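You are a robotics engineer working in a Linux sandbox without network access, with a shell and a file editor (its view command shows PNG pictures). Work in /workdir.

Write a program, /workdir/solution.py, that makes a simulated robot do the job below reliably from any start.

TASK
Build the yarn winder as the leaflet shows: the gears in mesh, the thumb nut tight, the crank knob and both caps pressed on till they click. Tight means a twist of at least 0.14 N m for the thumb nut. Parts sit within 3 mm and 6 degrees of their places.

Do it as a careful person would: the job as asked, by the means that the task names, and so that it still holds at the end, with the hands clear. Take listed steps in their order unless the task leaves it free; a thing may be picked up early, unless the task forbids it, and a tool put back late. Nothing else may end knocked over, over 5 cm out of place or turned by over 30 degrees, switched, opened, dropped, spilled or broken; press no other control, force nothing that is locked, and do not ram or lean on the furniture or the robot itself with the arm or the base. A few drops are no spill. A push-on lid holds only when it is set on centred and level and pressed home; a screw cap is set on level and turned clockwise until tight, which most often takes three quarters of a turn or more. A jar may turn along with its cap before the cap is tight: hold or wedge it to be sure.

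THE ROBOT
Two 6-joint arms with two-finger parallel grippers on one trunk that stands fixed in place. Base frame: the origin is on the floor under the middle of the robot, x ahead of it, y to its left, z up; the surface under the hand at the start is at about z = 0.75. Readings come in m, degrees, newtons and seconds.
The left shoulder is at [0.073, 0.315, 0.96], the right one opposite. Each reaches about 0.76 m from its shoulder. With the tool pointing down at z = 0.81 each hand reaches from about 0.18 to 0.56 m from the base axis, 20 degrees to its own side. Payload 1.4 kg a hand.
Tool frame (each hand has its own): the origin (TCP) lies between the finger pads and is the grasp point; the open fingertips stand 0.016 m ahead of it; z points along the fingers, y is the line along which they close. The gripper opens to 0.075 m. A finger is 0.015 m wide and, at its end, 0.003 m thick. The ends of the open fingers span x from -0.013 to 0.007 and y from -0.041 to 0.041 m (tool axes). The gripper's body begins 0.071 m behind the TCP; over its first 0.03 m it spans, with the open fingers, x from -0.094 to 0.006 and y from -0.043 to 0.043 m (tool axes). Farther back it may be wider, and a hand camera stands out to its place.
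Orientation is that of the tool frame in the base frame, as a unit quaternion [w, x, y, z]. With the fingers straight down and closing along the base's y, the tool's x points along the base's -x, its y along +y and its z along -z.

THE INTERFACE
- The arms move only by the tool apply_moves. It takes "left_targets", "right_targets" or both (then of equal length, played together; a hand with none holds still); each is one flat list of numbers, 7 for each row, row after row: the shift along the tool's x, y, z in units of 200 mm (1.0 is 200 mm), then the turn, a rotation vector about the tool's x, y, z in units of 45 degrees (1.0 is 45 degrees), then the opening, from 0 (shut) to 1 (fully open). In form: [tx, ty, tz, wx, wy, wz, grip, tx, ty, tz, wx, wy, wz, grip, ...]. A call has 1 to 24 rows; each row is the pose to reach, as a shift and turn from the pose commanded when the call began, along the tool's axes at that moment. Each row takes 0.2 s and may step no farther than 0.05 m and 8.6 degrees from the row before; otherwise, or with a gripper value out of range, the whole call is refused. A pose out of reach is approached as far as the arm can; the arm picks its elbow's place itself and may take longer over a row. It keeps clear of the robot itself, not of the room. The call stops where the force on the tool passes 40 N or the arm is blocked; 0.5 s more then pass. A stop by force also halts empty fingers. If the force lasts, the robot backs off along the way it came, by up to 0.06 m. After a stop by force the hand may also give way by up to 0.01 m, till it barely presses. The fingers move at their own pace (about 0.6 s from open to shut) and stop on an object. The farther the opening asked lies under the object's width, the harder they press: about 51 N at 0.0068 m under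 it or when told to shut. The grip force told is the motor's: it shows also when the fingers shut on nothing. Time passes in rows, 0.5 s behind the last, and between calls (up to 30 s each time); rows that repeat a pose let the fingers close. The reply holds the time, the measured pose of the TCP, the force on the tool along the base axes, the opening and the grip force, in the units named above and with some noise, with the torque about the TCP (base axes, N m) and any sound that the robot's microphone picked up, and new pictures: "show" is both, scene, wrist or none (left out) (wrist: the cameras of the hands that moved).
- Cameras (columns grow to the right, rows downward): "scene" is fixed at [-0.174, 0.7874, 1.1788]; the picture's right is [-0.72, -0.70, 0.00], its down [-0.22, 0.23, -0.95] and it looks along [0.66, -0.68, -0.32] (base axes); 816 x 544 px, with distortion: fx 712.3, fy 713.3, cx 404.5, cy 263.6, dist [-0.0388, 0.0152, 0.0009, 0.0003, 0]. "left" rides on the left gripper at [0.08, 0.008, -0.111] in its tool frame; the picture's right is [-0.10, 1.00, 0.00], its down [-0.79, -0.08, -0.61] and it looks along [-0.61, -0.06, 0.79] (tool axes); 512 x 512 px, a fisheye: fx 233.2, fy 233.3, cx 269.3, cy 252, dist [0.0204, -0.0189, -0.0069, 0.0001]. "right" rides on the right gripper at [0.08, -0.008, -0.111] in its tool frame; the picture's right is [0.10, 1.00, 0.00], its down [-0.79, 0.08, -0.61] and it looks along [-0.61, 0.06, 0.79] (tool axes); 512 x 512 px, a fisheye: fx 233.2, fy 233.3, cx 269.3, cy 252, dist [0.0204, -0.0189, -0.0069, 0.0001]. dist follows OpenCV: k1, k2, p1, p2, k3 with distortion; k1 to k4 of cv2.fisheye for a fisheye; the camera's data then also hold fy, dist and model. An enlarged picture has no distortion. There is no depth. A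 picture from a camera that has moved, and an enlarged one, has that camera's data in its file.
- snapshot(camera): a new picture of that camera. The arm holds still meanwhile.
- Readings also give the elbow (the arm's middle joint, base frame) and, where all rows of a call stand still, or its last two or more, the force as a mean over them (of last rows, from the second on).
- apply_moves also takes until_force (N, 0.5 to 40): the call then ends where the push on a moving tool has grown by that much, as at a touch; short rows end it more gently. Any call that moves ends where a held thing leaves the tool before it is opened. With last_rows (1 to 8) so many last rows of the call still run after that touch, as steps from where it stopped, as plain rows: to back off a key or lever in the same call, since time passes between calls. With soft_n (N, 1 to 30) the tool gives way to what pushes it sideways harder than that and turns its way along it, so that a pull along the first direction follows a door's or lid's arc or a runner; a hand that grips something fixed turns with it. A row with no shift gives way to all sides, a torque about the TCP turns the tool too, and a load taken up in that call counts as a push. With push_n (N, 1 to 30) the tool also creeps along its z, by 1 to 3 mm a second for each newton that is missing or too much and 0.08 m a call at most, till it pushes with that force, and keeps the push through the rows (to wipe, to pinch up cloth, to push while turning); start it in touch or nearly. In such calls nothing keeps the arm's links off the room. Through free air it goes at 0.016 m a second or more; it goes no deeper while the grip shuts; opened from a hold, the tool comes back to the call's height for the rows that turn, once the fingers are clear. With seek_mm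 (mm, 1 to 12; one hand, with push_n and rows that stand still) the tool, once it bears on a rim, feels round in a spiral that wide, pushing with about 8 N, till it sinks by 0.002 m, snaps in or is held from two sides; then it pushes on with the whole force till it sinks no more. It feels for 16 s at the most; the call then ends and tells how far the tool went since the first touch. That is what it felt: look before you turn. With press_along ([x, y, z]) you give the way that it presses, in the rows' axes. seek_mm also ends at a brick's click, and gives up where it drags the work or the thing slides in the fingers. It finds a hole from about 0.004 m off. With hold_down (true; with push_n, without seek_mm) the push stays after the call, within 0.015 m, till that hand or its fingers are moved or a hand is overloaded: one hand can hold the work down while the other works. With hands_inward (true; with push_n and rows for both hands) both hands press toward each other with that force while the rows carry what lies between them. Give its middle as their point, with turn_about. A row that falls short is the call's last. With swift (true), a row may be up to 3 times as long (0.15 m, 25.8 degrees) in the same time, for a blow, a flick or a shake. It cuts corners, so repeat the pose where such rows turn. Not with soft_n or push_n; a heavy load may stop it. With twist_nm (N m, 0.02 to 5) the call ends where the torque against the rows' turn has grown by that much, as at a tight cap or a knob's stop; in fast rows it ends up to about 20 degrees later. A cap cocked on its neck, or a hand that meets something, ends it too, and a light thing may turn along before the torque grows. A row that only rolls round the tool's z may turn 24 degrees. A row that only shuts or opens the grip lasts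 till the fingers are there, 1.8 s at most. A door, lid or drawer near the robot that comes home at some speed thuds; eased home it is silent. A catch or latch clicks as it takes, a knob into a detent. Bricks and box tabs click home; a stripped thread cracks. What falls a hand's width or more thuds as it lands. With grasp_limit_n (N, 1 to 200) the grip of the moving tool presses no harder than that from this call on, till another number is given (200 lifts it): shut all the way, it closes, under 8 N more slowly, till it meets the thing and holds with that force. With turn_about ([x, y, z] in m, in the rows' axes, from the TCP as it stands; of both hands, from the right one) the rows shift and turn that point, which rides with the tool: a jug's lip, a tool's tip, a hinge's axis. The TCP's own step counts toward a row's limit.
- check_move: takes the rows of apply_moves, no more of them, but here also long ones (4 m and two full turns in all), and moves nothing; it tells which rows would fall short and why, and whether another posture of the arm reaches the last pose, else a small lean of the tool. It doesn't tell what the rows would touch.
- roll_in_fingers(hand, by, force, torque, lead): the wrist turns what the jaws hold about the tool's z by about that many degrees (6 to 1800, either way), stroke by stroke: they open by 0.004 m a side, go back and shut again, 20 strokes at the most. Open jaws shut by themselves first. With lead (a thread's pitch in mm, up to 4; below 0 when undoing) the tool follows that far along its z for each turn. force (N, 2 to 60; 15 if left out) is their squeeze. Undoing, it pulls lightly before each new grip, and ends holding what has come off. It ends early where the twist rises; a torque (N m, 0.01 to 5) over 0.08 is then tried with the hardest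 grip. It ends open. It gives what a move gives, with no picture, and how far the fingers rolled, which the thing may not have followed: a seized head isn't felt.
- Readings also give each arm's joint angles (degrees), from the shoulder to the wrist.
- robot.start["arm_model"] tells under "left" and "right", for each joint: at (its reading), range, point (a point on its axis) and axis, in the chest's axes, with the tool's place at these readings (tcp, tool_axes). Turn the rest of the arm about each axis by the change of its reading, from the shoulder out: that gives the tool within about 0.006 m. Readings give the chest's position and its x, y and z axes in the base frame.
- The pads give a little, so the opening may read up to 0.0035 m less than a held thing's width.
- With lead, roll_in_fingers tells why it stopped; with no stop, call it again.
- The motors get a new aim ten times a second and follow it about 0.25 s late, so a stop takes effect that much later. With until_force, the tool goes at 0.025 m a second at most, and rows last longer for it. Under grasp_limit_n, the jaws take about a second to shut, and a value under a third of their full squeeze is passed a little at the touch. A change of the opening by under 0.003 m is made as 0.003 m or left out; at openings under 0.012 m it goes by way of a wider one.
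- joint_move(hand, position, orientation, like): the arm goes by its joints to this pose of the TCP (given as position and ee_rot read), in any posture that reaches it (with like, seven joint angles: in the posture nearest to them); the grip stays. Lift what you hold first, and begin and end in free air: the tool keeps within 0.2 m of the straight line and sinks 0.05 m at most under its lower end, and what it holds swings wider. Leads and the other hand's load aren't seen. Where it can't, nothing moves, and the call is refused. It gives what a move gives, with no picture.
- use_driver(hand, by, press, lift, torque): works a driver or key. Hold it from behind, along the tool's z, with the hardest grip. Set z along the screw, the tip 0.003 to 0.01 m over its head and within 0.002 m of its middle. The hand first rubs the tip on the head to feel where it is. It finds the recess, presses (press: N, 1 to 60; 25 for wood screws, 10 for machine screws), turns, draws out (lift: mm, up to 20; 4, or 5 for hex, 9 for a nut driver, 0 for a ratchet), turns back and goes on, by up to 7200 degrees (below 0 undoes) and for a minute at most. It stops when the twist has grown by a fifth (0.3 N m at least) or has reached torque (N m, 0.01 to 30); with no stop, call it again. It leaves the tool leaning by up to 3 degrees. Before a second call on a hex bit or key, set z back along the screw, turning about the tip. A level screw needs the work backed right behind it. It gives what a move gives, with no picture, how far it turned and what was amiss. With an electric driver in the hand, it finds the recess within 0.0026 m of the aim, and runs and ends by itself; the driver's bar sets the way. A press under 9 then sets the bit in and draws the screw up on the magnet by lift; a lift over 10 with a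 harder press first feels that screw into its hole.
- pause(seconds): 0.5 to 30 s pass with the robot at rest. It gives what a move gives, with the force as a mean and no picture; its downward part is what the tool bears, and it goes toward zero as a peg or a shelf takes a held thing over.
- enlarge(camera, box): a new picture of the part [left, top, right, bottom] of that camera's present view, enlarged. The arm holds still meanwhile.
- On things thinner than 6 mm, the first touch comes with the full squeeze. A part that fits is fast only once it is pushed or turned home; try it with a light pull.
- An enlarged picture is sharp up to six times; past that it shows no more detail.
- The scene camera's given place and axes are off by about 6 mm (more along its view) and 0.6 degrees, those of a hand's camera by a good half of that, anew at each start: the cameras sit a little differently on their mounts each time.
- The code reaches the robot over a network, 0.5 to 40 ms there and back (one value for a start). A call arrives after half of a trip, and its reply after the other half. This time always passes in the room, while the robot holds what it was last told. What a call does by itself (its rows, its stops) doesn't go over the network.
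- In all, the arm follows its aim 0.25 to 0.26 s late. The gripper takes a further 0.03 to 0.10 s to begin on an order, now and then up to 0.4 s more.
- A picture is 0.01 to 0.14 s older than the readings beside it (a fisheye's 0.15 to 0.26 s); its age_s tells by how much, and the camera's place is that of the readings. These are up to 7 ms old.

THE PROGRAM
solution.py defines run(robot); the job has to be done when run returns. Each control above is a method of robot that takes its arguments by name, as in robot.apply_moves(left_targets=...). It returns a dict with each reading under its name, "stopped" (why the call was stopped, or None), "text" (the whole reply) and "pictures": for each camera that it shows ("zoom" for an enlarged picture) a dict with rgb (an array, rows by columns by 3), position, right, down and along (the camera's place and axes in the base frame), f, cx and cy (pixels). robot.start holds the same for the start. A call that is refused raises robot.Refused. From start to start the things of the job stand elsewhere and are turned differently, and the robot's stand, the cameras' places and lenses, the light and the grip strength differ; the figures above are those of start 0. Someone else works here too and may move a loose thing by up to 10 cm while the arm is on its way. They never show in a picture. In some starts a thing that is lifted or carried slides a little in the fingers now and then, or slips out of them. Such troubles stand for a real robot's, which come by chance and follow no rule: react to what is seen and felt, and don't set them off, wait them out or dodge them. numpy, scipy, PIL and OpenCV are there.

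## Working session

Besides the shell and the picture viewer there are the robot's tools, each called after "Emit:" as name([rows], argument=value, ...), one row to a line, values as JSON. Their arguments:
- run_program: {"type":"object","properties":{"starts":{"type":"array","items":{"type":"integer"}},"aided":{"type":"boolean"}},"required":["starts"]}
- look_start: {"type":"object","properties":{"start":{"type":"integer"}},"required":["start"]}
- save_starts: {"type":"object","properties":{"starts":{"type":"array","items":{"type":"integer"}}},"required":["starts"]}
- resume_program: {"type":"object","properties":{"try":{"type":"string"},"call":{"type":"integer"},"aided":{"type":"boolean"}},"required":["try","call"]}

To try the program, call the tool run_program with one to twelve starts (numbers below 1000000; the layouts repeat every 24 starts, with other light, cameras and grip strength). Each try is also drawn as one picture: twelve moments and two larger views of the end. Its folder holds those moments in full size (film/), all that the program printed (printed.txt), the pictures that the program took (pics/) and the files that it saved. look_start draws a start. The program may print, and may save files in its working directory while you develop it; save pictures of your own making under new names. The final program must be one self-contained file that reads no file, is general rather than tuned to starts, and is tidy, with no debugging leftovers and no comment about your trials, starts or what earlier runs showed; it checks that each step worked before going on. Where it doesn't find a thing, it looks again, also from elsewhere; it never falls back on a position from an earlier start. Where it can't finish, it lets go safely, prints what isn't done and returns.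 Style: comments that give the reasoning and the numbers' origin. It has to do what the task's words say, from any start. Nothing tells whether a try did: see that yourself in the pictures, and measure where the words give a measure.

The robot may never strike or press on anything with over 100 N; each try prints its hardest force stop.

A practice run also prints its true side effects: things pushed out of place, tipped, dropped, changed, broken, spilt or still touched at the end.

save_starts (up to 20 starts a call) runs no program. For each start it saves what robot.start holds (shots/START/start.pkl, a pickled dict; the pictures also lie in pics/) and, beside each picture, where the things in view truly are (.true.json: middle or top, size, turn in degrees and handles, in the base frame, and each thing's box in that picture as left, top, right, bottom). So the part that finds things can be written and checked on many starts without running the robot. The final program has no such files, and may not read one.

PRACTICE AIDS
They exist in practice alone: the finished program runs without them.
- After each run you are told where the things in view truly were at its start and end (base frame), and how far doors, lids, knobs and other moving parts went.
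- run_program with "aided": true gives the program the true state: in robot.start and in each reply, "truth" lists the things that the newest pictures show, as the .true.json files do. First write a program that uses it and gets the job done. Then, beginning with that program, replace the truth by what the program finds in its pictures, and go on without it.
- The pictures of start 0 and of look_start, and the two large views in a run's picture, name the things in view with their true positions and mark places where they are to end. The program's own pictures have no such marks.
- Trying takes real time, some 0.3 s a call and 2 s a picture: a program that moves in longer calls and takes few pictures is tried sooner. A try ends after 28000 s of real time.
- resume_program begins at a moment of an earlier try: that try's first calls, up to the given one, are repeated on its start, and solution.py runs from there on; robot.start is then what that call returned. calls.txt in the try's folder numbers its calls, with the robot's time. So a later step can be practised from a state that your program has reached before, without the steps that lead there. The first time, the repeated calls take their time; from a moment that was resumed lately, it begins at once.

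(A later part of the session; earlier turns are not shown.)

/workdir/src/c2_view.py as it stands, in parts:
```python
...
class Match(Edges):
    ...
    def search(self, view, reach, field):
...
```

Emit:
run_program(starts=[2,4,6,7])

```text
start 2: the program ran to its end; ended at 536 s after 280 calls; force stops 0; side effects: none; picture: runs/036_start2/film.png
truly, at the start (base frame, m): yarn winder base middle [0.363, 0.124, 0.827], turned -158.0 degrees; large gear middle [0.471, 0.421, 0.77], turned -150.0 degrees; medium gear middle [0.291, 0.382, 0.767], turned -88.0 degrees; small gear middle [0.49, 0.28, 0.779], turned -90.0 degrees; yarn plate middle [0.377, -0.259, 0.766], turned -49.0 degrees; winding cone middle [0.477, -0.167, 0.8], turned -168.0 degrees; tall yarn guide middle [0.477, -0.217, 0.814], turned -97.0 degrees; short yarn guide middle [0.47, -0.276, 0.794], turned -97.0 degrees; thumb nut middle [0.312, 0.46, 0.757], turned 104.0 degrees; axle cap middle [0.349, 0.389, 0.764], turned -80.0 degrees; crank knob middle [0.39, 0.281, 0.768], turned -152.0 degrees; cone cap middle [0.273, -0.145, 0.764], turned 84.0 degrees; gear board middle [0.405, 0.345, 0.754], turned -90.0 degrees; cone board middle [0.384, -0.195, 0.762], turned -97.0 degrees; yarn winder leaflet middle [0.662, -0.018, 0.883], turned -88.0 degrees
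truly, at the end (base frame, m): yarn winder base middle [0.363, 0.124, 0.827], turned -158.0 degrees; large gear middle [0.471, 0.421, 0.77], turned -150.0 degrees; medium gear middle [0.291, 0.382, 0.767], turned -88.0 degrees; small gear middle [0.49, 0.28, 0.779], turned -90.0 degrees; yarn plate middle [0.377, -0.259, 0.766], turned -49.0 degrees; winding cone middle [0.477, -0.167, 0.8], turned -168.0 degrees; tall yarn guide middle [0.477, -0.217, 0.814], turned -97.0 degrees; short yarn guide middle [0.47, -0.276, 0.794], turned -97.0 degrees; thumb nut middle [0.312, 0.46, 0.757], turned 104.0 degrees; axle cap middle [0.349, 0.389, 0.764], turned -80.0 degrees; crank knob middle [0.39, 0.281, 0.768], turned -152.0 degrees; cone cap middle [0.273, -0.145, 0.764], turned 84.0 degrees; gear board middle [0.405, 0.345, 0.754], turned -90.0 degrees; cone board middle [0.384, -0.195, 0.762], turned -97.0 degrees

    arm = self.grasp(part, costs)
  File "solution.py", line 1666, in grasp
    raise Trouble('the fingers have missed the %s' % part.name)
<run_path>.Trouble: the fingers have missed the large gear

start 4: the program ran to its end; ended at 66 s after 40 calls; force stops 0; side effects: none; picture: runs/036_start4/film.png
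truly, at the start (base frame, m): yarn winder base middle [0.481, -0.157, 0.827], turned 20.0 degrees; large gear middle [0.571, 0.183, 0.77], turned 173.0 degrees; medium gear middle [0.534, 0.088, 0.767], turned -89.0 degrees; small gear middle [0.578, 0.018, 0.771], turned -158.0 degrees; yarn plate middle [0.415, -0.516, 0.766], turned -48.0 degrees; winding cone middle [0.647, -0.389, 0.768], turned 60.0 degrees; tall yarn guide middle [0.571, -0.433, 0.814], turned -94.0 degrees; short yarn guide middle [0.567, -0.493, 0.794], turned -94.0 degrees; thumb nut middle [0.486, 0.2, 0.765], turned 91.0 degrees; axle cap middle [0.465, 0.255, 0.76], turned -70.0 degrees; crank knob middle [0.464, 0.034, 0.763], turned -136.0 degrees; cone cap middle [0.454, -0.321, 0.764], turned -81.0 degrees; cone board middle [0.476, -0.417, 0.762], turned -94.0 degrees; gear board middle [0.538, 0.148, 0.754], turned -89.0 degrees
truly, at the end (base frame, m): yarn winder base middle [0.481, -0.157, 0.827], turned 20.0 degrees; large gear middle [0.571, 0.183, 0.77], turned 173.0 degrees; medium gear middle [0.534, 0.088, 0.767], turned -89.0 degrees; small gear middle [0.578, 0.018, 0.771], turned -158.0 degrees; yarn plate middle [0.415, -0.516, 0.766], turned -48.0 degrees; winding cone middle [0.647, -0.389, 0.768], turned 60.0 degrees; tall yarn guide middle [0.571, -0.433, 0.814], turned -94.0 degrees; short yarn guide middle [0.567, -0.493, 0.794], turned -94.0 degrees; thumb nut middle [0.486, 0.2, 0.765], turned 91.0 degrees; axle cap middle [0.465, 0.255, 0.76], turned -70.0 degrees; crank knob middle [0.464, 0.034, 0.763], turned -136.0 degrees; cone cap middle [0.454, -0.321, 0.764], turned -81.0 degrees; cone board middle [0.476, -0.417, 0.762], turned -94.0 degrees
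ARGE)
    ~~~~~~~~~~~~~~~^^^^^^^
  File "solution.py", line 1539, in look_around
    raise Trouble('the pictures of the table do not agree')
<run_path>.Trouble: the pictures of the table do not agree

start 6: the program ran to its end; ended at 351 s after 159 calls; force stops 1, the hardest at 40 N; side effects: none; picture: runs/036_start6/film.png
truly, at the start (base frame, m): yarn winder base middle [0.516, 0.136, 0.827], turned 91.0 degrees; large gear middle [0.426, 0.453, 0.77], turned 169.0 degrees; medium gear middle [0.374, 0.307, 0.767], turned 136.0 degrees; small gear middle [0.49, 0.33, 0.779], turned -90.0 degrees; yarn plate middle [0.36, -0.209, 0.766], turned 157.0 degrees; winding cone middle [0.493, -0.103, 0.8], turned 90.0 degrees; tall yarn guide middle [0.488, -0.202, 0.814], turned -104.0 degrees; short yarn guide middle [0.473, -0.26, 0.794], turned -104.0 degrees; thumb nut middle [0.325, 0.46, 0.765], turned 90.0 degrees; axle cap middle [0.307, 0.409, 0.764], turned 154.0 degrees; crank knob middle [0.327, 0.239, 0.76], turned 12.0 degrees; cone cap middle [0.293, -0.104, 0.764], turned 103.0 degrees; cone board middle [0.398, -0.169, 0.762], turned -104.0 degrees; gear board middle [0.405, 0.395, 0.754], turned -90.0 degrees
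truly, at the end (base frame, m): yarn winder base middle [0.518, 0.13, 0.827], turned 91.0 degrees; large gear middle [0.465, 0.44, 0.77], turned -179.0 degrees; medium gear middle [0.415, 0.229, 0.759], turned 128.0 degrees; yarn plate middle [0.36, -0.209, 0.766], turned 157.0 degrees; winding cone middle [0.493, -0.103, 0.8], turned 90.0 degrees; tall yarn guide middle [0.488, -0.202, 0.814], turned -104.0 degrees; short yarn guide middle [0.473, -0.26, 0.794], turned -104.0 degrees; thumb nut middle [0.366, 0.426, 0.765], turned 103.0 degrees; axle cap middle [0.359, 0.372, 0.764], turned 166.0 degrees; crank knob middle [0.307, 0.217, 0.76], turned -142.0 degrees; cone cap middle [0.293, -0.104, 0.764], turned 103.0 degrees; gear board middle [0.458, 0.381, 0.754], turned -77.0 degrees; yarn winder leaflet middle [0.693, 0.115, 0.883], turned -92.0 degrees; cone board middle [0.398, -0.169, 0.762], turned -104.0 degrees
n_path>.Trouble: the left arm stopped: stopped in row 24 (left hand): the force on the tool passed its limit at 40 N (the readings are from after the stop); the commanded pose is now the measured one

start 7: the program ran to its end; ended at 378 s after 177 calls; force stops 0; side effects: winder large is still touched; picture: runs/036_start7/film.png
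truly, at the start (base frame, m): yarn winder base middle [0.466, 0.078, 0.827], turned 130.0 degrees; large gear middle [0.554, 0.434, 0.77], turned -24.0 degrees; medium gear middle [0.562, 0.301, 0.767], turned -96.0 degrees; small gear middle [0.441, 0.277, 0.779], turned 75.0 degrees; yarn plate middle [0.392, -0.308, 0.766], turned 4.0 degrees; winding cone middle [0.639, -0.083, 0.768], turned 136.0 degrees; tall yarn guide middle [0.595, -0.206, 0.814], turned -74.0 degrees; short yarn guide middle [0.612, -0.263, 0.794], turned -74.0 degrees; thumb nut middle [0.416, 0.439, 0.765], turned -154.0 degrees; axle cap middle [0.472, 0.343, 0.764], turned -122.0 degrees; crank knob middle [0.393, 0.263, 0.768], turned 4.0 degrees; cone cap middle [0.56, -0.251, 0.764], turned -90.0 degrees; cone board middle [0.501, -0.222, 0.762], turned -74.0 degrees; gear board middle [0.509, 0.346, 0.754], turned -92.0 degrees
truly, at the end (base frame, m): yarn winder base middle [0.466, 0.078, 0.827], turned 130.0 degrees; large gear middle [0.551, 0.433, 0.8], turned -24.0 degrees; medium gear middle [0.562, 0.301, 0.767], turned -96.0 degrees; small gear middle [0.441, 0.277, 0.779], turned 75.0 degrees; yarn plate middle [0.392, -0.308, 0.766], turned 4.0 degrees; winding cone middle [0.639, -0.083, 0.768], turned 136.0 degrees; tall yarn guide middle [0.595, -0.206, 0.814], turned -74.0 degrees; short yarn guide middle [0.612, -0.263, 0.794], turned -74.0 degrees; thumb nut middle [0.416, 0.439, 0.765], turned -154.0 degrees; axle cap middle [0.472, 0.343, 0.764], turned -122.0 degrees; crank knob middle [0.393, 0.265, 0.768], turned 67.0 degrees; cone cap middle [0.56, -0.251, 0.764], turned -90.0 degrees; gear board middle [0.509, 0.346, 0.754], turned -92.0 degrees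; yarn winder leaflet middle [0.779, 0.078, 0.883], turned -91.0 degrees; cone board middle [0.501, -0.222, 0.762], turned -74.0 degrees
```

```bash
cd /workdir && for n in 2 4 6 7; do echo "== $n"; grep '^  !\|gripped' runs/036_start$n/log.txt | cut -c1-330 | head -8; done
```

```text
== 2
  ! 110 left left hand out of reach, approached as far as the arm can: row 10 (row 10: the arm would meet the robot's body; short by 0.005 m and 6.0 degrees)
  ! 112 left left hand out of reach, approached as far as the arm can: row 4 (row 4: the arm would meet the robot's body; short by 0.005 m and 1.0 degrees)
  ! 114 left left hand out of reach, approached as far as the arm can: row 11 (row 11: joint 4 at its end (1 is at the shoulder); short by 0.005 m and 3.0 degrees)
  ! 115 left left hand out of reach, approached as far as the arm can: row 1 (row 1: joint 4 at its end (1 is at the shoulder); short by 0.003 m and 0.0 degrees)
  ! 117 left left hand out of reach, approached as far as the arm can: row 1 (row 1: joint 4 at its end (1 is at the shoulder); short by 0.013 m and 5.0 degrees)
  ! 121 left left hand out of reach, approached as far as the arm can: row 9 (row 9: joint 4 at its end (1 is at the shoulder); short by 0.004 m and 0.0 degrees)
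  ! 125 left left hand out of reach, approached as far as the arm can: row 2 (row 2: joint 4 at its end (1 is at the shoulder); short by 0.009 m and 3.0 degrees)
  ! 129 left left hand out of reach, approached as far as the arm can: row 1 (row 1: joint 4 at its end (1 is at the shoulder); short by 0.008 m and 3.0 degrees)
== 4
== 6
  ! 139 left left hand out of reach, approached as far as the arm can: row 12 (row 12: the arm would meet the robot's body; short by 0.007 m and 7.0 degrees)
  ! 141 left left hand out of reach, approached as far as the arm can: row 4 (row 4: the arm would meet the robot's body; short by 0.005 m and 1.0 degrees)
  ! 143 left left hand out of reach, approached as far as the arm can: row 12 (row 12: joint 4 at its end (1 is at the shoulder); short by 0.028 m and 0.0 degrees)
  ! 147 left the left forearm leant on something, up to 26 N
  ! 152 left the left forearm leant on something, up to 23 N
  ! 159 left the left forearm leant on something, up to 24 N | stopped in row 24 (left hand): the force on the tool passed its limit at 40 N (the readings are from after the stop); the commanded pose is now the measured one
== 7
 gripped [0.49 0.24 0.13] 24.6 26.0
```

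```bash
cd /workdir; for n in 2 6; do echo "== $n"; grep -B3 -A3 -m2 'body' runs/036_start$n/calls.log | sed 's/  */ /g; s/left hand out of reach, approached as far as the arm can://' | cut -c1-250; done; python3 - <<'E'
import re,numpy as np,glob
for f in sorted(glob.glob('runs/036_start*/calls.log')):
    for h in('left','right'):
        L=np.array([[float(x) for x in re.search(r'lag \[(.*?)\]',l).group(1).split()] for l in open(f) if l.split()[1]==h])
        print(f,h,len(L),np.round(L[:25].mean(0),2),np.round(L[:25].std(0),2),np.round(abs(L).max(0),1))
E
```

```text
== 2
105 left rows 8 lag [-0.08 -0.04 -0.35 0.42 0.17 -0.22] at [19.44 1.08 20.1 62.88 -0.67 2.12] xyz [301.8 384.9 947.8] slack 23 
107 left rows 13 lag [ 0.05 -0.12 -0.05 0.23 -0.3 0.28] at [-31.66 -23.84 49.87 65.81 43.96 -94.43] xyz [236.8 289.4 923.7] slack 17 
108 left rows 8 lag [-0.26 -0.07 -0.16 0.41 0.19 -0.17] at [-31.84 -22.79 51.93 63.06 44.21 -94.72] xyz [237.1 289.4 912.7] slack 22 
110 left rows 24 lag [ -66.19 -6.62 4.66 -2.95 57.25 -126.95] at [ 4.35 -19.73 47.62 66.87 13.4 -24.67] xyz [173.9 329.3 911. ] slack 16  row 10 (row 10: the arm would meet the robot's body; short by 0.005 m and 6.0 degrees)
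111 left rows 2 lag [ -66.16 -6.59 4.64 -2.97 57.25 -126.92] at [ 4.38 -19.71 47.6 66.85 13.4 -24.64] xyz [174. 329.4 911. ] slack 16 
112 left rows 8 lag [ -65.77 -7.21 2.13 0.05 56.78 -127.02] at [ 4.96 -19.21 47.1 66.99 12.68 -24.5 ] xyz [175.4 328.7 911.7] slack 15  row 4 (row 4: the arm would meet the robot's body; short by 0.005 m and 1.0 degrees)
114 left rows 24 lag [ 4.79 16.77 26.09 30. -1.42 -73.22] at [ 2.53 36.85 19.26 87.4 -1.03 -77.6 ] xyz [228.5 261.4 866.4] slack 9  row 11 (row 11: joint 4 at its end (1 is at the shoulder); short by 0.005 m and 3.0 degrees)
115 left rows 9 lag [ 4.72 16.81 23.35 32.7 -1.01 -73.59] at [ 2.61 37.27 18.96 87.49 -0.87 -77.76] xyz [229.2 262.1 865.4] slack 28  row 1 (row 1: joint 4 at its end (1 is at the shoulder); short by 0.003 m and 0.0 degrees)
117 left rows 24 lag [ -5.08 11.4 6.92 7.75 9.29 -36.34] at [ 2.51 37.88 18.95 87.57 -1.64 -78.08] xyz [228.7 259.5 864.3] slack 1  row 1 (row 1: joint 4 at its end (1 is at the shoulder); short by 0.013 m and 5.0 degrees)
== 6
134 left rows 8 lag [-0.18 -0.22 -0.28 0.17 0.15 -0. ] at [25.89 3.08 18.02 59.31 0.01 -3.88] xyz [314.1 420.2 947. ] slack 26 
136 left rows 13 lag [ 0.1 -0.1 -0.27 0.58 -0.24 0.03] at [ -22.55 -12.09 42.5 64.31 43.39 -100.79] xyz [272.8 301.4 921.3] slack 17 
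137 left rows 8 lag [-0.33 -0.12 -0.21 0.19 0.45 -0.12] at [ -22.83 -10.99 44.57 61.01 43.84 -100.74] xyz [274.3 301. 909.7] slack 17 
139 left rows 24 lag [ -51.7 5.73 -3.54 2.6 47.57 -100.87] at [ 22.53 -16.9 45.76 61.38 2.44 -12.02] xyz [192.6 352.9 906.4] slack 22  row 12 (row 12: the arm would meet the robot's body; short by 0.007 m and 7.0 degrees)
140 left rows 1 lag [ -51.7 5.73 -3.52 2.57 47.57 -100.87] at [ 22.53 -16.9 45.78 61.35 2.44 -12.02] xyz [192.6 352.9 906.3] slack 29 
141 left rows 8 lag [ -51.8 5.1 -5.82 5.63 47.51 -100.93] at [ 22.63 -16.5 45.63 61.47 2.13 -11.82] xyz [192.7 352.4 906.1] slack 29  row 4 (row 4: the arm would meet the robot's body; short by 0.005 m and 1.0 degrees)
143 left rows 20 lag [-18.64 27.38 12.24 12.95 -11.88 -68.53] at [ 17.92 32.82 15.02 86.2 -12.68 -62.02] xyz [272.1 290.5 891. ] slack 6  row 12 (row 12: joint 4 at its end (1 is at the shoulder); short by 0.028 m and 0.0 degrees)
144 right rows 16 lag [-0.08 0.01 -0.34 0.4 0.12 -0.23] at [40.58 12.32 4.98 65.56 1.22 -5.23] xyz [299. -95.7 958.2] slack 13 
145 right rows 8 lag [-0.01 -0.51 0.21 -0.09 0.01 -0.07] at [40.83 12.34 7.78 62.49 0.86 -4.85] xyz [298.7 -95.2 945.8] slack 22 
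runs/036_start2/calls.log left 143 [-0.13  0.03 -0.11  0.21  0.2  -0.1 ] [0.15 0.38 0.25 0.3  0.27 0.19] [ 87.   66.1  86.4  57.8 103.1 171.6]
runs/036_start2/calls.log right 56 [-0.07 -0.02 -0.07  0.12  0.11 -0.04] [0.13 0.32 0.24 0.24 0.24 0.19] [0.5 0.7 0.7 0.8 0.7 0.5]
runs/036_start4/calls.log left 11 [-0.12  0.09 -0.22  0.38  0.25 -0.05] [0.15 0.4  0.3  0.17 0.09 0.15] [0.3 0.8 0.9 0.8 0.4 0.3]
runs/036_start4/calls.log right 11 [-0.14  0.22 -0.28  0.38  0.27 -0.12] [0.15 0.38 0.33 0.2  0.22 0.22] [0.4 1.  1.  0.8 0.5 0.5]
runs/036_start6/calls.log left 57 [-0.17  0.03 -0.08  0.15  0.25 -0.13] [0.14 0.34 0.28 0.28 0.23 0.18] [ 51.8  53.7  26.1  13.   47.6 100.9]
runs/036_start6/calls.log right 49 [-0.1  -0.04  0.    0.09  0.13 -0.14] [0.15 0.31 0.28 0.29 0.29 0.25] [0.4 0.6 0.7 0.7 0.7 0.6]
runs/036_start7/calls.log left 59 [-0.12  0.13 -0.11  0.19  0.13 -0.05] [0.1  0.35 0.35 0.32 0.18 0.24] [0.5 0.8 0.8 0.8 0.6 1. ]
runs/036_start7/calls.log right 57 [-0.05  0.07 -0.06  0.15  0.08 -0.12] [0.13 0.32 0.36 0.42 0.26 0.22] [0.3 1.  1.2 1.1 0.4 0.8]
```

```bash
cd /workdir && wc -l src/*.py && ls dev runs | head -100
```

```text
   124 src/a_head.py
   115 src/b_kin.py
    93 src/c1_shape.py
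   235 src/c2_view.py
   190 src/d_models.py
   160 src/f1_survey.py
   157 src/f2_find.py
   214 src/g_arm.py
    99 src/h_plan.py
   205 src/i_bench.py
   312 src/j_job.py
     6 src/k_run.py
  1910 total
dev:
__pycache__
armdev.py
ba.py
ba1.pkl
ba2.pkl
ba3.pkl
build.py
c5.pkl
c5.py
cal.py
cal0.pkl
cal1.pkl
cal10.pkl
cal11.pkl
cal17.pkl
cal2.pkl
cal3.pkl
cal4.pkl
cal5.pkl
cal6.pkl
cal7.pkl
cal8.pkl
cal9.pkl
cam.py
common.py
devglob.py
ed.py
env.py
exp.py
finger.pkl
fitfinger.py
fitparts.py
fitshape.py
go.sh
hooks.py
kin.py
lg.sh
mksv.py
mont.py
p1.py
p2.py
partfit.py
parts0.py
replay.py
survey_prog.py
sv0.pkl
sv1.pkl
sv10.pkl
sv11.pkl
sv17.pkl
sv2.pkl
sv3.pkl
sv4.pkl
sv5.pkl
sv6.pkl
sv7.pkl
sv8.pkl
sv9.pkl
t.py
t1.py
t2.py
t3.py
t4.py
t5.py
t6.py
tdiag.py
tfind.py
tplan.py
truth.py
v1.py
v2.py
v3.py
vis.py
w0.pkl
w1.pkl
w10.pkl
w11.pkl
w15.pkl
w17.pkl
w2.pkl
w22.pkl
w23.pkl
w4.pkl
w5.pkl
w6.pkl
w9.pkl

runs:
003_start4
004_start3
005_start3
006_start0
006_start1
006_start10
006_start11
006_start2
006_start3
006_start4
006_start5
```

```bash
cd /workdir && cat src/a_head.py src/b_kin.py src/g_arm.py
```

```text
import itertools

import cv2
import numpy as np
from scipy.spatial.transform import Rotation

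MM = 1e-3
DEG = np.pi / 180
EX, EY, EZ = np.eye(3)
FLAT = np.array([1, 1, 0])
TABLE = 0.75


class Trouble(Exception):
    """A step did not work out; the caller may try it again."""


# ---------------------------------------------------------------- geometry
# Poses are 4 x 4 matrices. Most helpers also take stacks of them.

def norm(v):
    return np.linalg.norm(v, axis=-1)


def unit(v):
    v = np.asarray(v, float)
    return v / (norm(v)[..., None] + 1e-12)


def rot(v):
    v = np.asarray(v, float)
    return Rotation.from_rotvec(v.reshape(-1, 3)).as_matrix().reshape(v.shape + (3,))


def about(axis, angle):
    return rot(np.multiply.outer(angle, axis))


def rotvec(R):
    return Rotation.from_matrix(R.reshape(-1, 3, 3)).as_rotvec().reshape(R.shape[:-1])


def pose(R=np.eye(3), p=(0, 0, 0)):
    p = np.asarray(p, float)
    T = np.zeros(np.broadcast_shapes(R.shape[:-2], p.shape[:-1]) + (4, 4))
    T[..., :3, :3], T[..., :3, 3], T[..., 3, 3] = R, p, 1
    return T


def turned_by(R, v):
    return np.einsum('...ij,...j->...i', R, v)


def inv(T):
    R = np.swapaxes(T[..., :3, :3], -1, -2)
    return pose(R, -turned_by(R, T[..., :3, 3]))


def apply(T, X):
    """Points X as T places them; a stack of poses gives a stack of point sets."""
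    X = np.asarray(X, float)
    shift = T[..., None, :3, 3] if T.ndim > 2 and X.ndim > 1 else T[..., :3, 3]
    return X @ np.swapaxes(T[..., :3, :3], -1, -2) + shift


def twist(d):
    """Pose from a shift (first three numbers) and a rotation vector."""
    d = np.asarray(d, float)
    return pose(rot(d[..., 3:]), d[..., :3])


def untwist(T):
    return np.concatenate([T[..., :3, 3], rotvec(T[..., :3, :3])], -1)


def adjoint(T):
    """Turns a small twist in the frame T into the same twist in the frame that T is given in."""
    R = T[:3, :3]
    return np.block([[R, np.cross(T[:3, 3], R.T).T], [np.zeros((3, 3)), R]])


def shifted(T, d):
    return pose(T[..., :3, :3], T[..., :3, 3] + d)


def spin(angle, p=(0, 0, 0)):
    return pose(about(EZ, angle), p)


def yaw_of(T):
    return np.arctan2(T[1, 0], T[0, 0])


def angle_between(a, b):
    return np.arctan2(norm(np.cross(a, b)), np.sum(np.multiply(a, b), -1))


def turn_onto(a, b):
    """The smallest rotation that takes direction a to direction b."""
    axis = np.cross(a, b)
    if norm(axis) < 1e-6:
        axis = np.cross(a, EX if abs(a[0]) < .9 else EY)
    return rot(unit(axis) * angle_between(a, b))


def wrap(a, period=2 * np.pi):
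    return (a + period / 2) % period - period / 2


def rigid(T):
    """The pose cleaned of rounding errors, which grow quickly when poses are chained."""
    u, _, vt = np.linalg.svd(T[:3, :3])
    return pose(u @ vt, T[:3, 3])


def tool_axes(heading, lean, side=0.0):
    """Fingers down, then leaning forward by lean; the camera trails behind the heading."""
    return about(EZ, heading) @ about(EX, side) @ about(-EY, lean) @ np.diag([-1., 1, -1])


def blend(A, B, s):
    """Poses on the straight way from A to B."""
    R = A[:3, :3] @ about(rotvec(A[:3, :3].T @ B[:3, :3]), s)
    return pose(R, A[:3, 3] + np.multiply.outer(s, B[:3, 3] - A[:3, 3]))
# ---------------------------------------------------------------- the arm's joints

class Chain:
    """An arm as its motors read it.

    Angles count from the pose with the upper arm upright and the tool level and ahead. There the
    joints turn about the base's z, y, y, y, z and x, which allows a closed solution.
    """
    AXES = np.array([EZ, EY, EY, EY, EZ, EX])
    LEVEL = np.array([0, 0, 90, 0, 90, 0])
    TOOL = np.array([[0., 0, 1], [0, 1, 0], [-1, 0, 0]])

    def __init__(self, start, name):
        model = start['arm_model'][name]
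        at, limits, points, axes = (np.array(model[k], float)[[0, 1, 3, 4, 5, 6]]
                                    for k in ('at', 'range', 'point', 'axis'))
        T, origins, signs = pose(p=start['chest position']), [], []
        for i in range(6):
            origins.append(apply(T, points[i]))
            signs.append(np.sign(T[:3, :3] @ axes[i] @ self.AXES[i]))
            R = about(unit(axes[i]), (self.LEVEL[i] - at[i]) * DEG)
            T = T @ pose(R, points[i] - R @ points[i])
        origins[4] = origins[5] = np.r_[origins[4][:2], origins[5][2]]  # the wrist axes meet
        self.foot = origins[0]
        self.links = np.diff(origins + [apply(T, model['tcp'])], axis=0) * [1, 0, 1]
        self.limits = np.sort((limits - self.LEVEL[:, None]) * np.array(signs)[:, None]) * DEG

    def frames(self, angles):
        """The tool's pose, and each joint's place and axis."""
        R, p, places, axes = np.eye(3), self.foot + 0 * angles[..., :1], [], []
        for i in range(6):
            R = R @ about(self.AXES[i], angles[..., i])
            places.append(p)
            axes.append(R @ self.AXES[i])
            p = p + R @ self.links[i]
        return pose(R @ self.TOOL, p), np.stack(places, -2), np.stack(axes, -2)

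    def tool(self, angles):
        return self.frames(angles)[0]

    def solve(self, T):
        R = T[..., :3, :3] @ self.TOOL.T
        wrist = T[..., :3, 3] - R @ self.links[5] - self.foot
        swing = np.arctan2(wrist[..., 1], wrist[..., 0])
        M = about(EZ, -swing) @ R
        pitch = np.arctan2(-M[..., 2, 0], M[..., 0, 0])
        # In the arm's upright plane, as complex numbers.
        first, upper, fore, hand = self.links[:4, 0] + 1j * self.links[:4, 2]
        span = norm(wrist[..., :2]) + 1j * wrist[..., 2] - first - hand * np.exp(-1j * pitch)
        cos = (abs(span) ** 2 - abs(upper) ** 2 - abs(fore) ** 2) / abs(2 * upper * fore)
        elbow = np.arccos(np.clip(cos, -1, 1)) - np.angle(upper / fore)
        shoulder = np.angle((upper + fore * np.exp(-1j * elbow)) / span)
        return np.stack([swing, shoulder, elbow, wrap(pitch - shoulder - elbow),
                         np.arcsin(np.clip(M[..., 1, 0], -1, 1)),
                         np.arctan2(-M[..., 1, 2], M[..., 1, 1])], -1)

    def slack(self, angles):
        """Angle left to the nearest limit. A nearly straight elbow and a wrist bent fully
        sideways count as limits too: there small moves of the tool need large ones of the joints."""
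        upper, fore = self.links[1:3, 0] + 1j * self.links[1:3, 2]
        room = np.minimum(angles - self.limits[:, 0], self.limits[:, 1] - angles).min(-1)
        bend = angles[..., 2] + np.angle(upper / fore)
        return np.minimum(room, np.minimum((bend - 14 * DEG) / 2, 78 * DEG - abs(angles[..., 4])))

    def within_limits(self, angles):
        low, high = self.limits.T + [[2 * DEG], [-2 * DEG]]
        low[2] = -60 * DEG  # keeps the elbow bent by 16 degrees
        return np.clip(angles, low, high)

    def weight_torques(self, angles):
        """Torque of the links' weight on each joint. The masses (kg) are rough guesses: the
        calibration scales each torque anyway."""
        T, P, A = self.frames(angles)
        lumps = [(1.0, (P[..., 1, :] + P[..., 2, :]) / 2, 2), (1.0, (P[..., 2, :] + P[..., 3, :]) / 2, 3),
                 (0.4, P[..., 4, :], 4), (0.9, apply(T, [-.04, 0, -.125]), 6)]
        return sum((np.cross(place[..., None, :] - P, -9.8 * mass * EZ) * A).sum(-1) * (np.arange(6) < n)
                   for mass, place, n in lumps)


class Calibration:
    """How the true arm differs from its readings: an offset and a give under load at each joint,
    a shift and tilt of the arm's foot, and one of the camera on its mount."""
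    SPREAD = np.r_[[3 * DEG] * 6, 1e-6, [.5 * DEG] * 4, 1e-6,
                   [20 * MM] * 3, [.7 * DEG] * 3, [3 * MM] * 3, [.4 * DEG] * 3]

    def __init__(self, chain, mount):
        self.chain, self.x = chain, np.zeros(len(self.SPREAD))
        self.mount = mount  # the camera in the tool's frame, as told
        self.eye = mount    # the same as measured on the fingers

    def errors(self, angles, x):
        foot = pose(p=self.chain.foot)
        return (x[..., :6] + x[..., 6:12] * self.chain.weight_torques(angles),
                foot @ twist(x[..., 12:18]) @ inv(foot), self.mount @ twist(x[..., 18:]))

    def camera(self, angles, x=None):
        give, foot, mount = self.errors(angles, self.x if x is None else x)
        return foot @ self.chain.tool(angles + give) @ mount

    def tool(self, angles):
        return self.camera(angles) @ inv(self.eye)

    def joints(self, angles):
        """The true place and axis of each joint."""
        give, foot, _ = self.errors(angles, self.x)
        _, places, axes = self.chain.frames(angles + give)
        return apply(foot, places), axes @ foot[:3, :3].T

    def solve(self, T):
        """The readings at which the tool truly is at T, and their slack."""
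        _, foot, mount = self.errors(np.zeros(6), self.x)
        true = self.chain.solve(inv(foot) @ T @ self.eye @ inv(mount))
        angles = true - self.errors(true, self.x)[0]
        angles = true - self.errors(angles, self.x)[0]
        return angles, np.minimum(self.chain.slack(angles), self.chain.slack(true))
# ---------------------------------------------------------------- moving an arm

# Each joint is a spring between its aim and its reading, with dry friction. Both were measured
# by comparing aims, readings and the reported forces.
STIFFNESS = np.array([80, 80, 80, 10, 10, 10])            # N m per radian
FRICTION = np.array([.15, .35, .2, .35, .25, .2]) * DEG  # how far each joint trails its aim
SWING = np.array([.45, 0, 0, 0, -.4, .3]) * DEG  # takes up the play of the joints that a vertical move leaves idle


def clearances(balls, obstacles):
    """For each set of balls: the least gap to the table and to each obstacle, up to 30 mm."""
    centres, radii = balls[..., :3].astype(np.float32), balls[..., 3].astype(np.float32)
    low, high = (centres - radii[..., None]).min((0, 1)), (centres + radii[..., None]).max((0, 1))
    gaps = [(centres[..., 2] - radii).min(1) - FLOOR]
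    for shape, T in obstacles:
        corners = apply(T, shape.hull)
        if np.maximum(low - corners.max(0), corners.min(0) - high).max() < .03:
            X = apply(inv(T).astype(np.float32), centres)
            near = (abs(X - shape.middle) - (shape.high - shape.middle)).max(-1) - radii < .03
            gap = np.full(radii.shape, .03)
            gap[near] = shape.distance(X[near]) - radii[near]
            gaps.append(gap.min(1))
    return np.minimum(gaps, .03).T


def placed_balls(T, balls):
    X = apply(T, balls[:, :3])
    return np.concatenate([X, np.broadcast_to(balls[:, 3:], X.shape[:-1] + (1,))], -1)


def backed_off(tools, distance):
    """The tool raised in the plane of its fingers, so that they slide along what lies between them."""
    y = tools[..., :3, 1]
    return shifted(tools, np.asarray(distance)[..., None] * unit(EZ - y[..., 2:] * y))


def paced(aims, start, step=.035):
    """Evenly spaced poses along the aims, at most step metres and 6.5 degrees apart."""
    aims = np.concatenate([[start], aims])
    moves = untwist(inv(aims[:-1]) @ aims[1:])
    lengths = np.maximum(norm(moves[:, :3]) / step, norm(moves[:, 3:]) / (6.5 * DEG)) + 1e-6
    ends = np.cumsum(lengths)
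    marks = np.linspace(0, ends[-1], int(ends[-1]) + 2)[1:]
    return [blend(aims[k], aims[k + 1], 1 - (ends[k] - mark) / lengths[k]) for mark, k in zip(marks, np.searchsorted(ends, marks))]


class Arm:
    """One arm. read and aim are poses as the motors count them; all others are true poses."""

    def __init__(self, robot, name):
        self.robot, self.name, self.side = robot, name, 1 if name == 'left' else -1
        self.clicked = False
        self.note(robot.start)
        self.aim, self.grip = self.read, 1.
        told = View(robot.start['pictures'][name]).pose
        self.cal = Calibration(Chain(robot.start, name), inv(self.read) @ told)
        self.white = np.ones(3)
        self.part = self.hold = self.width = None  # what it holds, its pose in the tool's frame, its width there
        self.origin = None  # where it took that from
        self.astray = False

    def note(self, reply):
        w, x, y, z = reply[self.name + '_ee_rot']
        self.read = pose(Rotation.from_quat([x, y, z, w]).as_matrix(), reply[self.name + '_position'])
        self.opening = reply[self.name + '_opening']
        self.clicked |= 'snap' in reply['text'] or 'click' in reply['text']
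        self.reply = reply

    @property
    def angles(self):
        return self.cal.chain.solve(self.read)

    @property
    def tool(self):
        return self.cal.tool(self.angles)

    @property
    def held(self):
        return self.tool @ self.hold

    def motors(self, T):
        return self.cal.chain.tool(self.cal.solve(T)[0])

    def balls(self, angles, opening):
        """Balls that fill the hand and the forearm at each set of joint angles."""
        places, axes = self.cal.joints(angles)
        wrist = places[:, 4:5] + axes[:, 4:5] * np.array([0, .03, .055])[:, None]
        forearm = places[:, 3:4] + (places[:, 2:3] - places[:, 3:4]) * np.linspace(0, 1, 7)[:, None]
        links = np.concatenate([wrist, forearm], 1)
        return np.concatenate([placed_balls(self.cal.tool(angles), hand_balls(opening)),
                               np.dstack([links, np.full(links.shape[:2], .045)])], 1)

    def play(self, aims):
        """Send the aims as rows."""
        for first in range(0, len(aims), 24):
            chunk = np.array(aims[first:first + 24])
            rows = np.c_[untwist(inv(self.aim) @ chunk) / np.repeat([.2, 45 * DEG], 3), np.full(len(chunk), self.grip)]
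            self.note(self.robot.apply_moves(**{self.name + '_targets': rows.ravel().tolist()}))
            watch(self, chunk)  #DBG
            if self.reply['stopped']:
                self.aim, self.astray = self.read, True
                raise Trouble('the %s arm stopped: %s' % (self.name, self.reply['stopped']))
            self.aim = chunk[-1]
            if self.part and self.opening < self.width / 2:
                part, self.part = self.part, None
                raise Trouble('the %s has slipped out' % part.name)

    def follow(self, aims, step=.02, rest=1):
        """Go through the aims in rows of at most step metres and 7 degrees, then rest a few rows."""
        self.play(paced(aims, self.aim, step) + [aims[-1]] * rest)

    def rejoin(self):
        """After a stop the commanded pose is known only roughly; a move by the joints sets it anew."""
        x, y, z, w = Rotation.from_matrix(self.aim[:3, :3]).as_quat()
        self.note(self.robot.joint_move(hand=self.name, position=self.aim[:3, 3].tolist(), orientation=[w, x, y, z],
                                        like=self.reply[self.name + '_joint angles']))
        self.astray = False

    def glide(self, T, **options):
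        """A short straight move. Friction stops each joint a little early, so the aim goes that much further."""
        goal = self.cal.solve(T)[0]
        lead = FRICTION * np.clip((goal - self.angles) / (.08 * DEG), -1, 1)
        self.follow([self.cal.chain.tool(goal + lead)], **options)

    def descend(self, T, height, point=None, force=0., step=.012):
        """Come straight down on T from that height. Each joint arrives from the same side every
        time, so friction and play leave the same error every time, and a second try can allow for it."""
        top, over, end = self.cal.solve(backed_off(T, [height, height - 3 * MM, 0]))[0]
        lead = FRICTION * np.where(SWING, np.sign(SWING), np.sign(end - over))
        aims = self.cal.chain.tool(np.array([top - lead - SWING, over + lead, end + lead]))
        rows = paced(aims[:1], self.aim, step) + [aims[0]] + paced(aims[1:], aims[0], .004) + [aims[2]]
        if force:
            rows += paced([self.cal.chain.tool(end + lead + self.load(end, point, force))], aims[2], .003)
        self.play(rows + rows[-1:])

    def arrive(self, T, within, height=12 * MM):
        goal = T
        for _ in range(4):
            self.descend(goal, height)
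            off = (self.tool - T)[:3, 3]
            if norm(off) < within:
                break
            goal = shifted(goal, -.8 * off.clip(-3 * MM, 3 * MM))
        return norm(off)

    def load(self, angles, point, force):
        """How far the aim has to lead each joint for the tool to press straight down through point."""
        places, axes = self.cal.joints(angles)
        return -force * np.cross(axes, point - places)[:, 2] / STIFFNESS

    def give(self, point):
        """How far the point yields upward for each newton."""
        return self.load(self.angles, point, 1) ** 2 @ STIFFNESS

    def press(self, tools, point, force):
        """Go through one pose or several, pressing down with that force."""
        angles = self.cal.solve(np.reshape(tools, (-1, 4, 4)))[0]
        self.follow([self.cal.chain.tool(a + self.load(a, point, force)) for a in angles], .008, rest=2)

    def set_grip(self, opening):
        self.grip = float(np.clip(opening / GRIP_MAX, 0, 1))
        self.play([self.aim] * 4)

    def view(self, picture):
        """The camera's pose is taken from the arm's last reading. The one told with the picture
        strays from that by up to 2 mm, and the arm's moves go by the readings."""
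        view = View(picture)
        view.angles, view.pose, view.white = self.angles, self.cal.camera(self.angles), self.white
        view.own = [(shape, inv(self.cal.eye)) for shape in (PALM, fingers(self.opening))]
        return view

    def snapshot(self):
        self.wide = self.view(self.robot.snapshot(camera=self.name)['pictures'][self.name])
        return self.wide

    def enlarge(self, points):
        """An enlarged picture that takes in the points, if they are in the camera's field."""
        u = self.wide.pixel(apply(inv(self.tool @ self.cal.eye), points))
        middle, half = (u.min(0) + u.max(0)) / 2, np.clip(np.ptp(u, axis=0).max() / 2 + 6, 43, 130)
        box = np.clip(middle, half, 511 - half) + half * np.array([[-1], [1]])
        return self.view(self.robot.enlarge(camera=self.name, box=[int(v) for v in box.ravel()])['pictures']['zoom'])

    def measure_eye(self):
        """Find where the camera sits relative to the fingers, from a picture of them."""
        view = self.enlarge(apply(self.tool, np.array([(0, -40, 16), (0, 40, 16), (0, 0, -40)]) * MM))
        view.own = []
        guess = self.cal.mount @ twist(self.cal.x[18:])
        T, _ = Model(fingers(self.opening, 2), 'black').fit(view.pose @ inv(guess), [view], within(2, .25), frame=view.pose)
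        self.cal.eye = inv(T) @ view.pose

    def travel(self, goal, obstacles):
        """Go up, across and down to a pose in free air. The way is kept as low as the obstacles
        allow, so that a part which slips out does not fall far."""
        def vertical(T, top):
            rises = np.linspace(0, top - T[2, 3], int((top - T[2, 3]) / .015) + 2)
            angles = self.cal.solve(shifted(T, np.outer(rises, EZ)))[0]
            return self.cal.chain.within_limits(angles)

        ways = []
        for extra in np.arange(0, .25, .02):
            top = max(self.tool[2, 3], goal[2, 3]) + extra
            up, down = vertical(self.tool, top), vertical(goal, top)[::-1]
            count = int(abs(up[-1] - down[0]) @ [.6, .6, .5, .3, .25, .13] / .015) + 2
            way = np.r_[up, np.linspace(up[-1], down[0], count), down]
            more = (placed_balls(self.cal.tool(way) @ self.hold, self.part.balls) if self.part
                    else self.balls(way, self.grip * GRIP_MAX))
            gaps = clearances(np.concatenate([self.balls(way, self.opening), more], 1), obstacles).min(1)
            if gaps.min() > min(gaps[0] - 2 * MM, gaps[-1] - 2 * MM, 6 * MM):
                ways.append((((1 - gaps / .025).clip(0) ** 2).sum() + 25 * extra, extra, way))
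                if ways[-1][0] < 25 * (extra + .02):
                    break
        if not ways:
            raise Trouble('no clear way for the %s arm' % self.name)
        self.play(paced(self.cal.chain.tool(min(ways, key=lambda way: way[:2])[2]), self.aim) + [self.motors(goal)] * 2)
```

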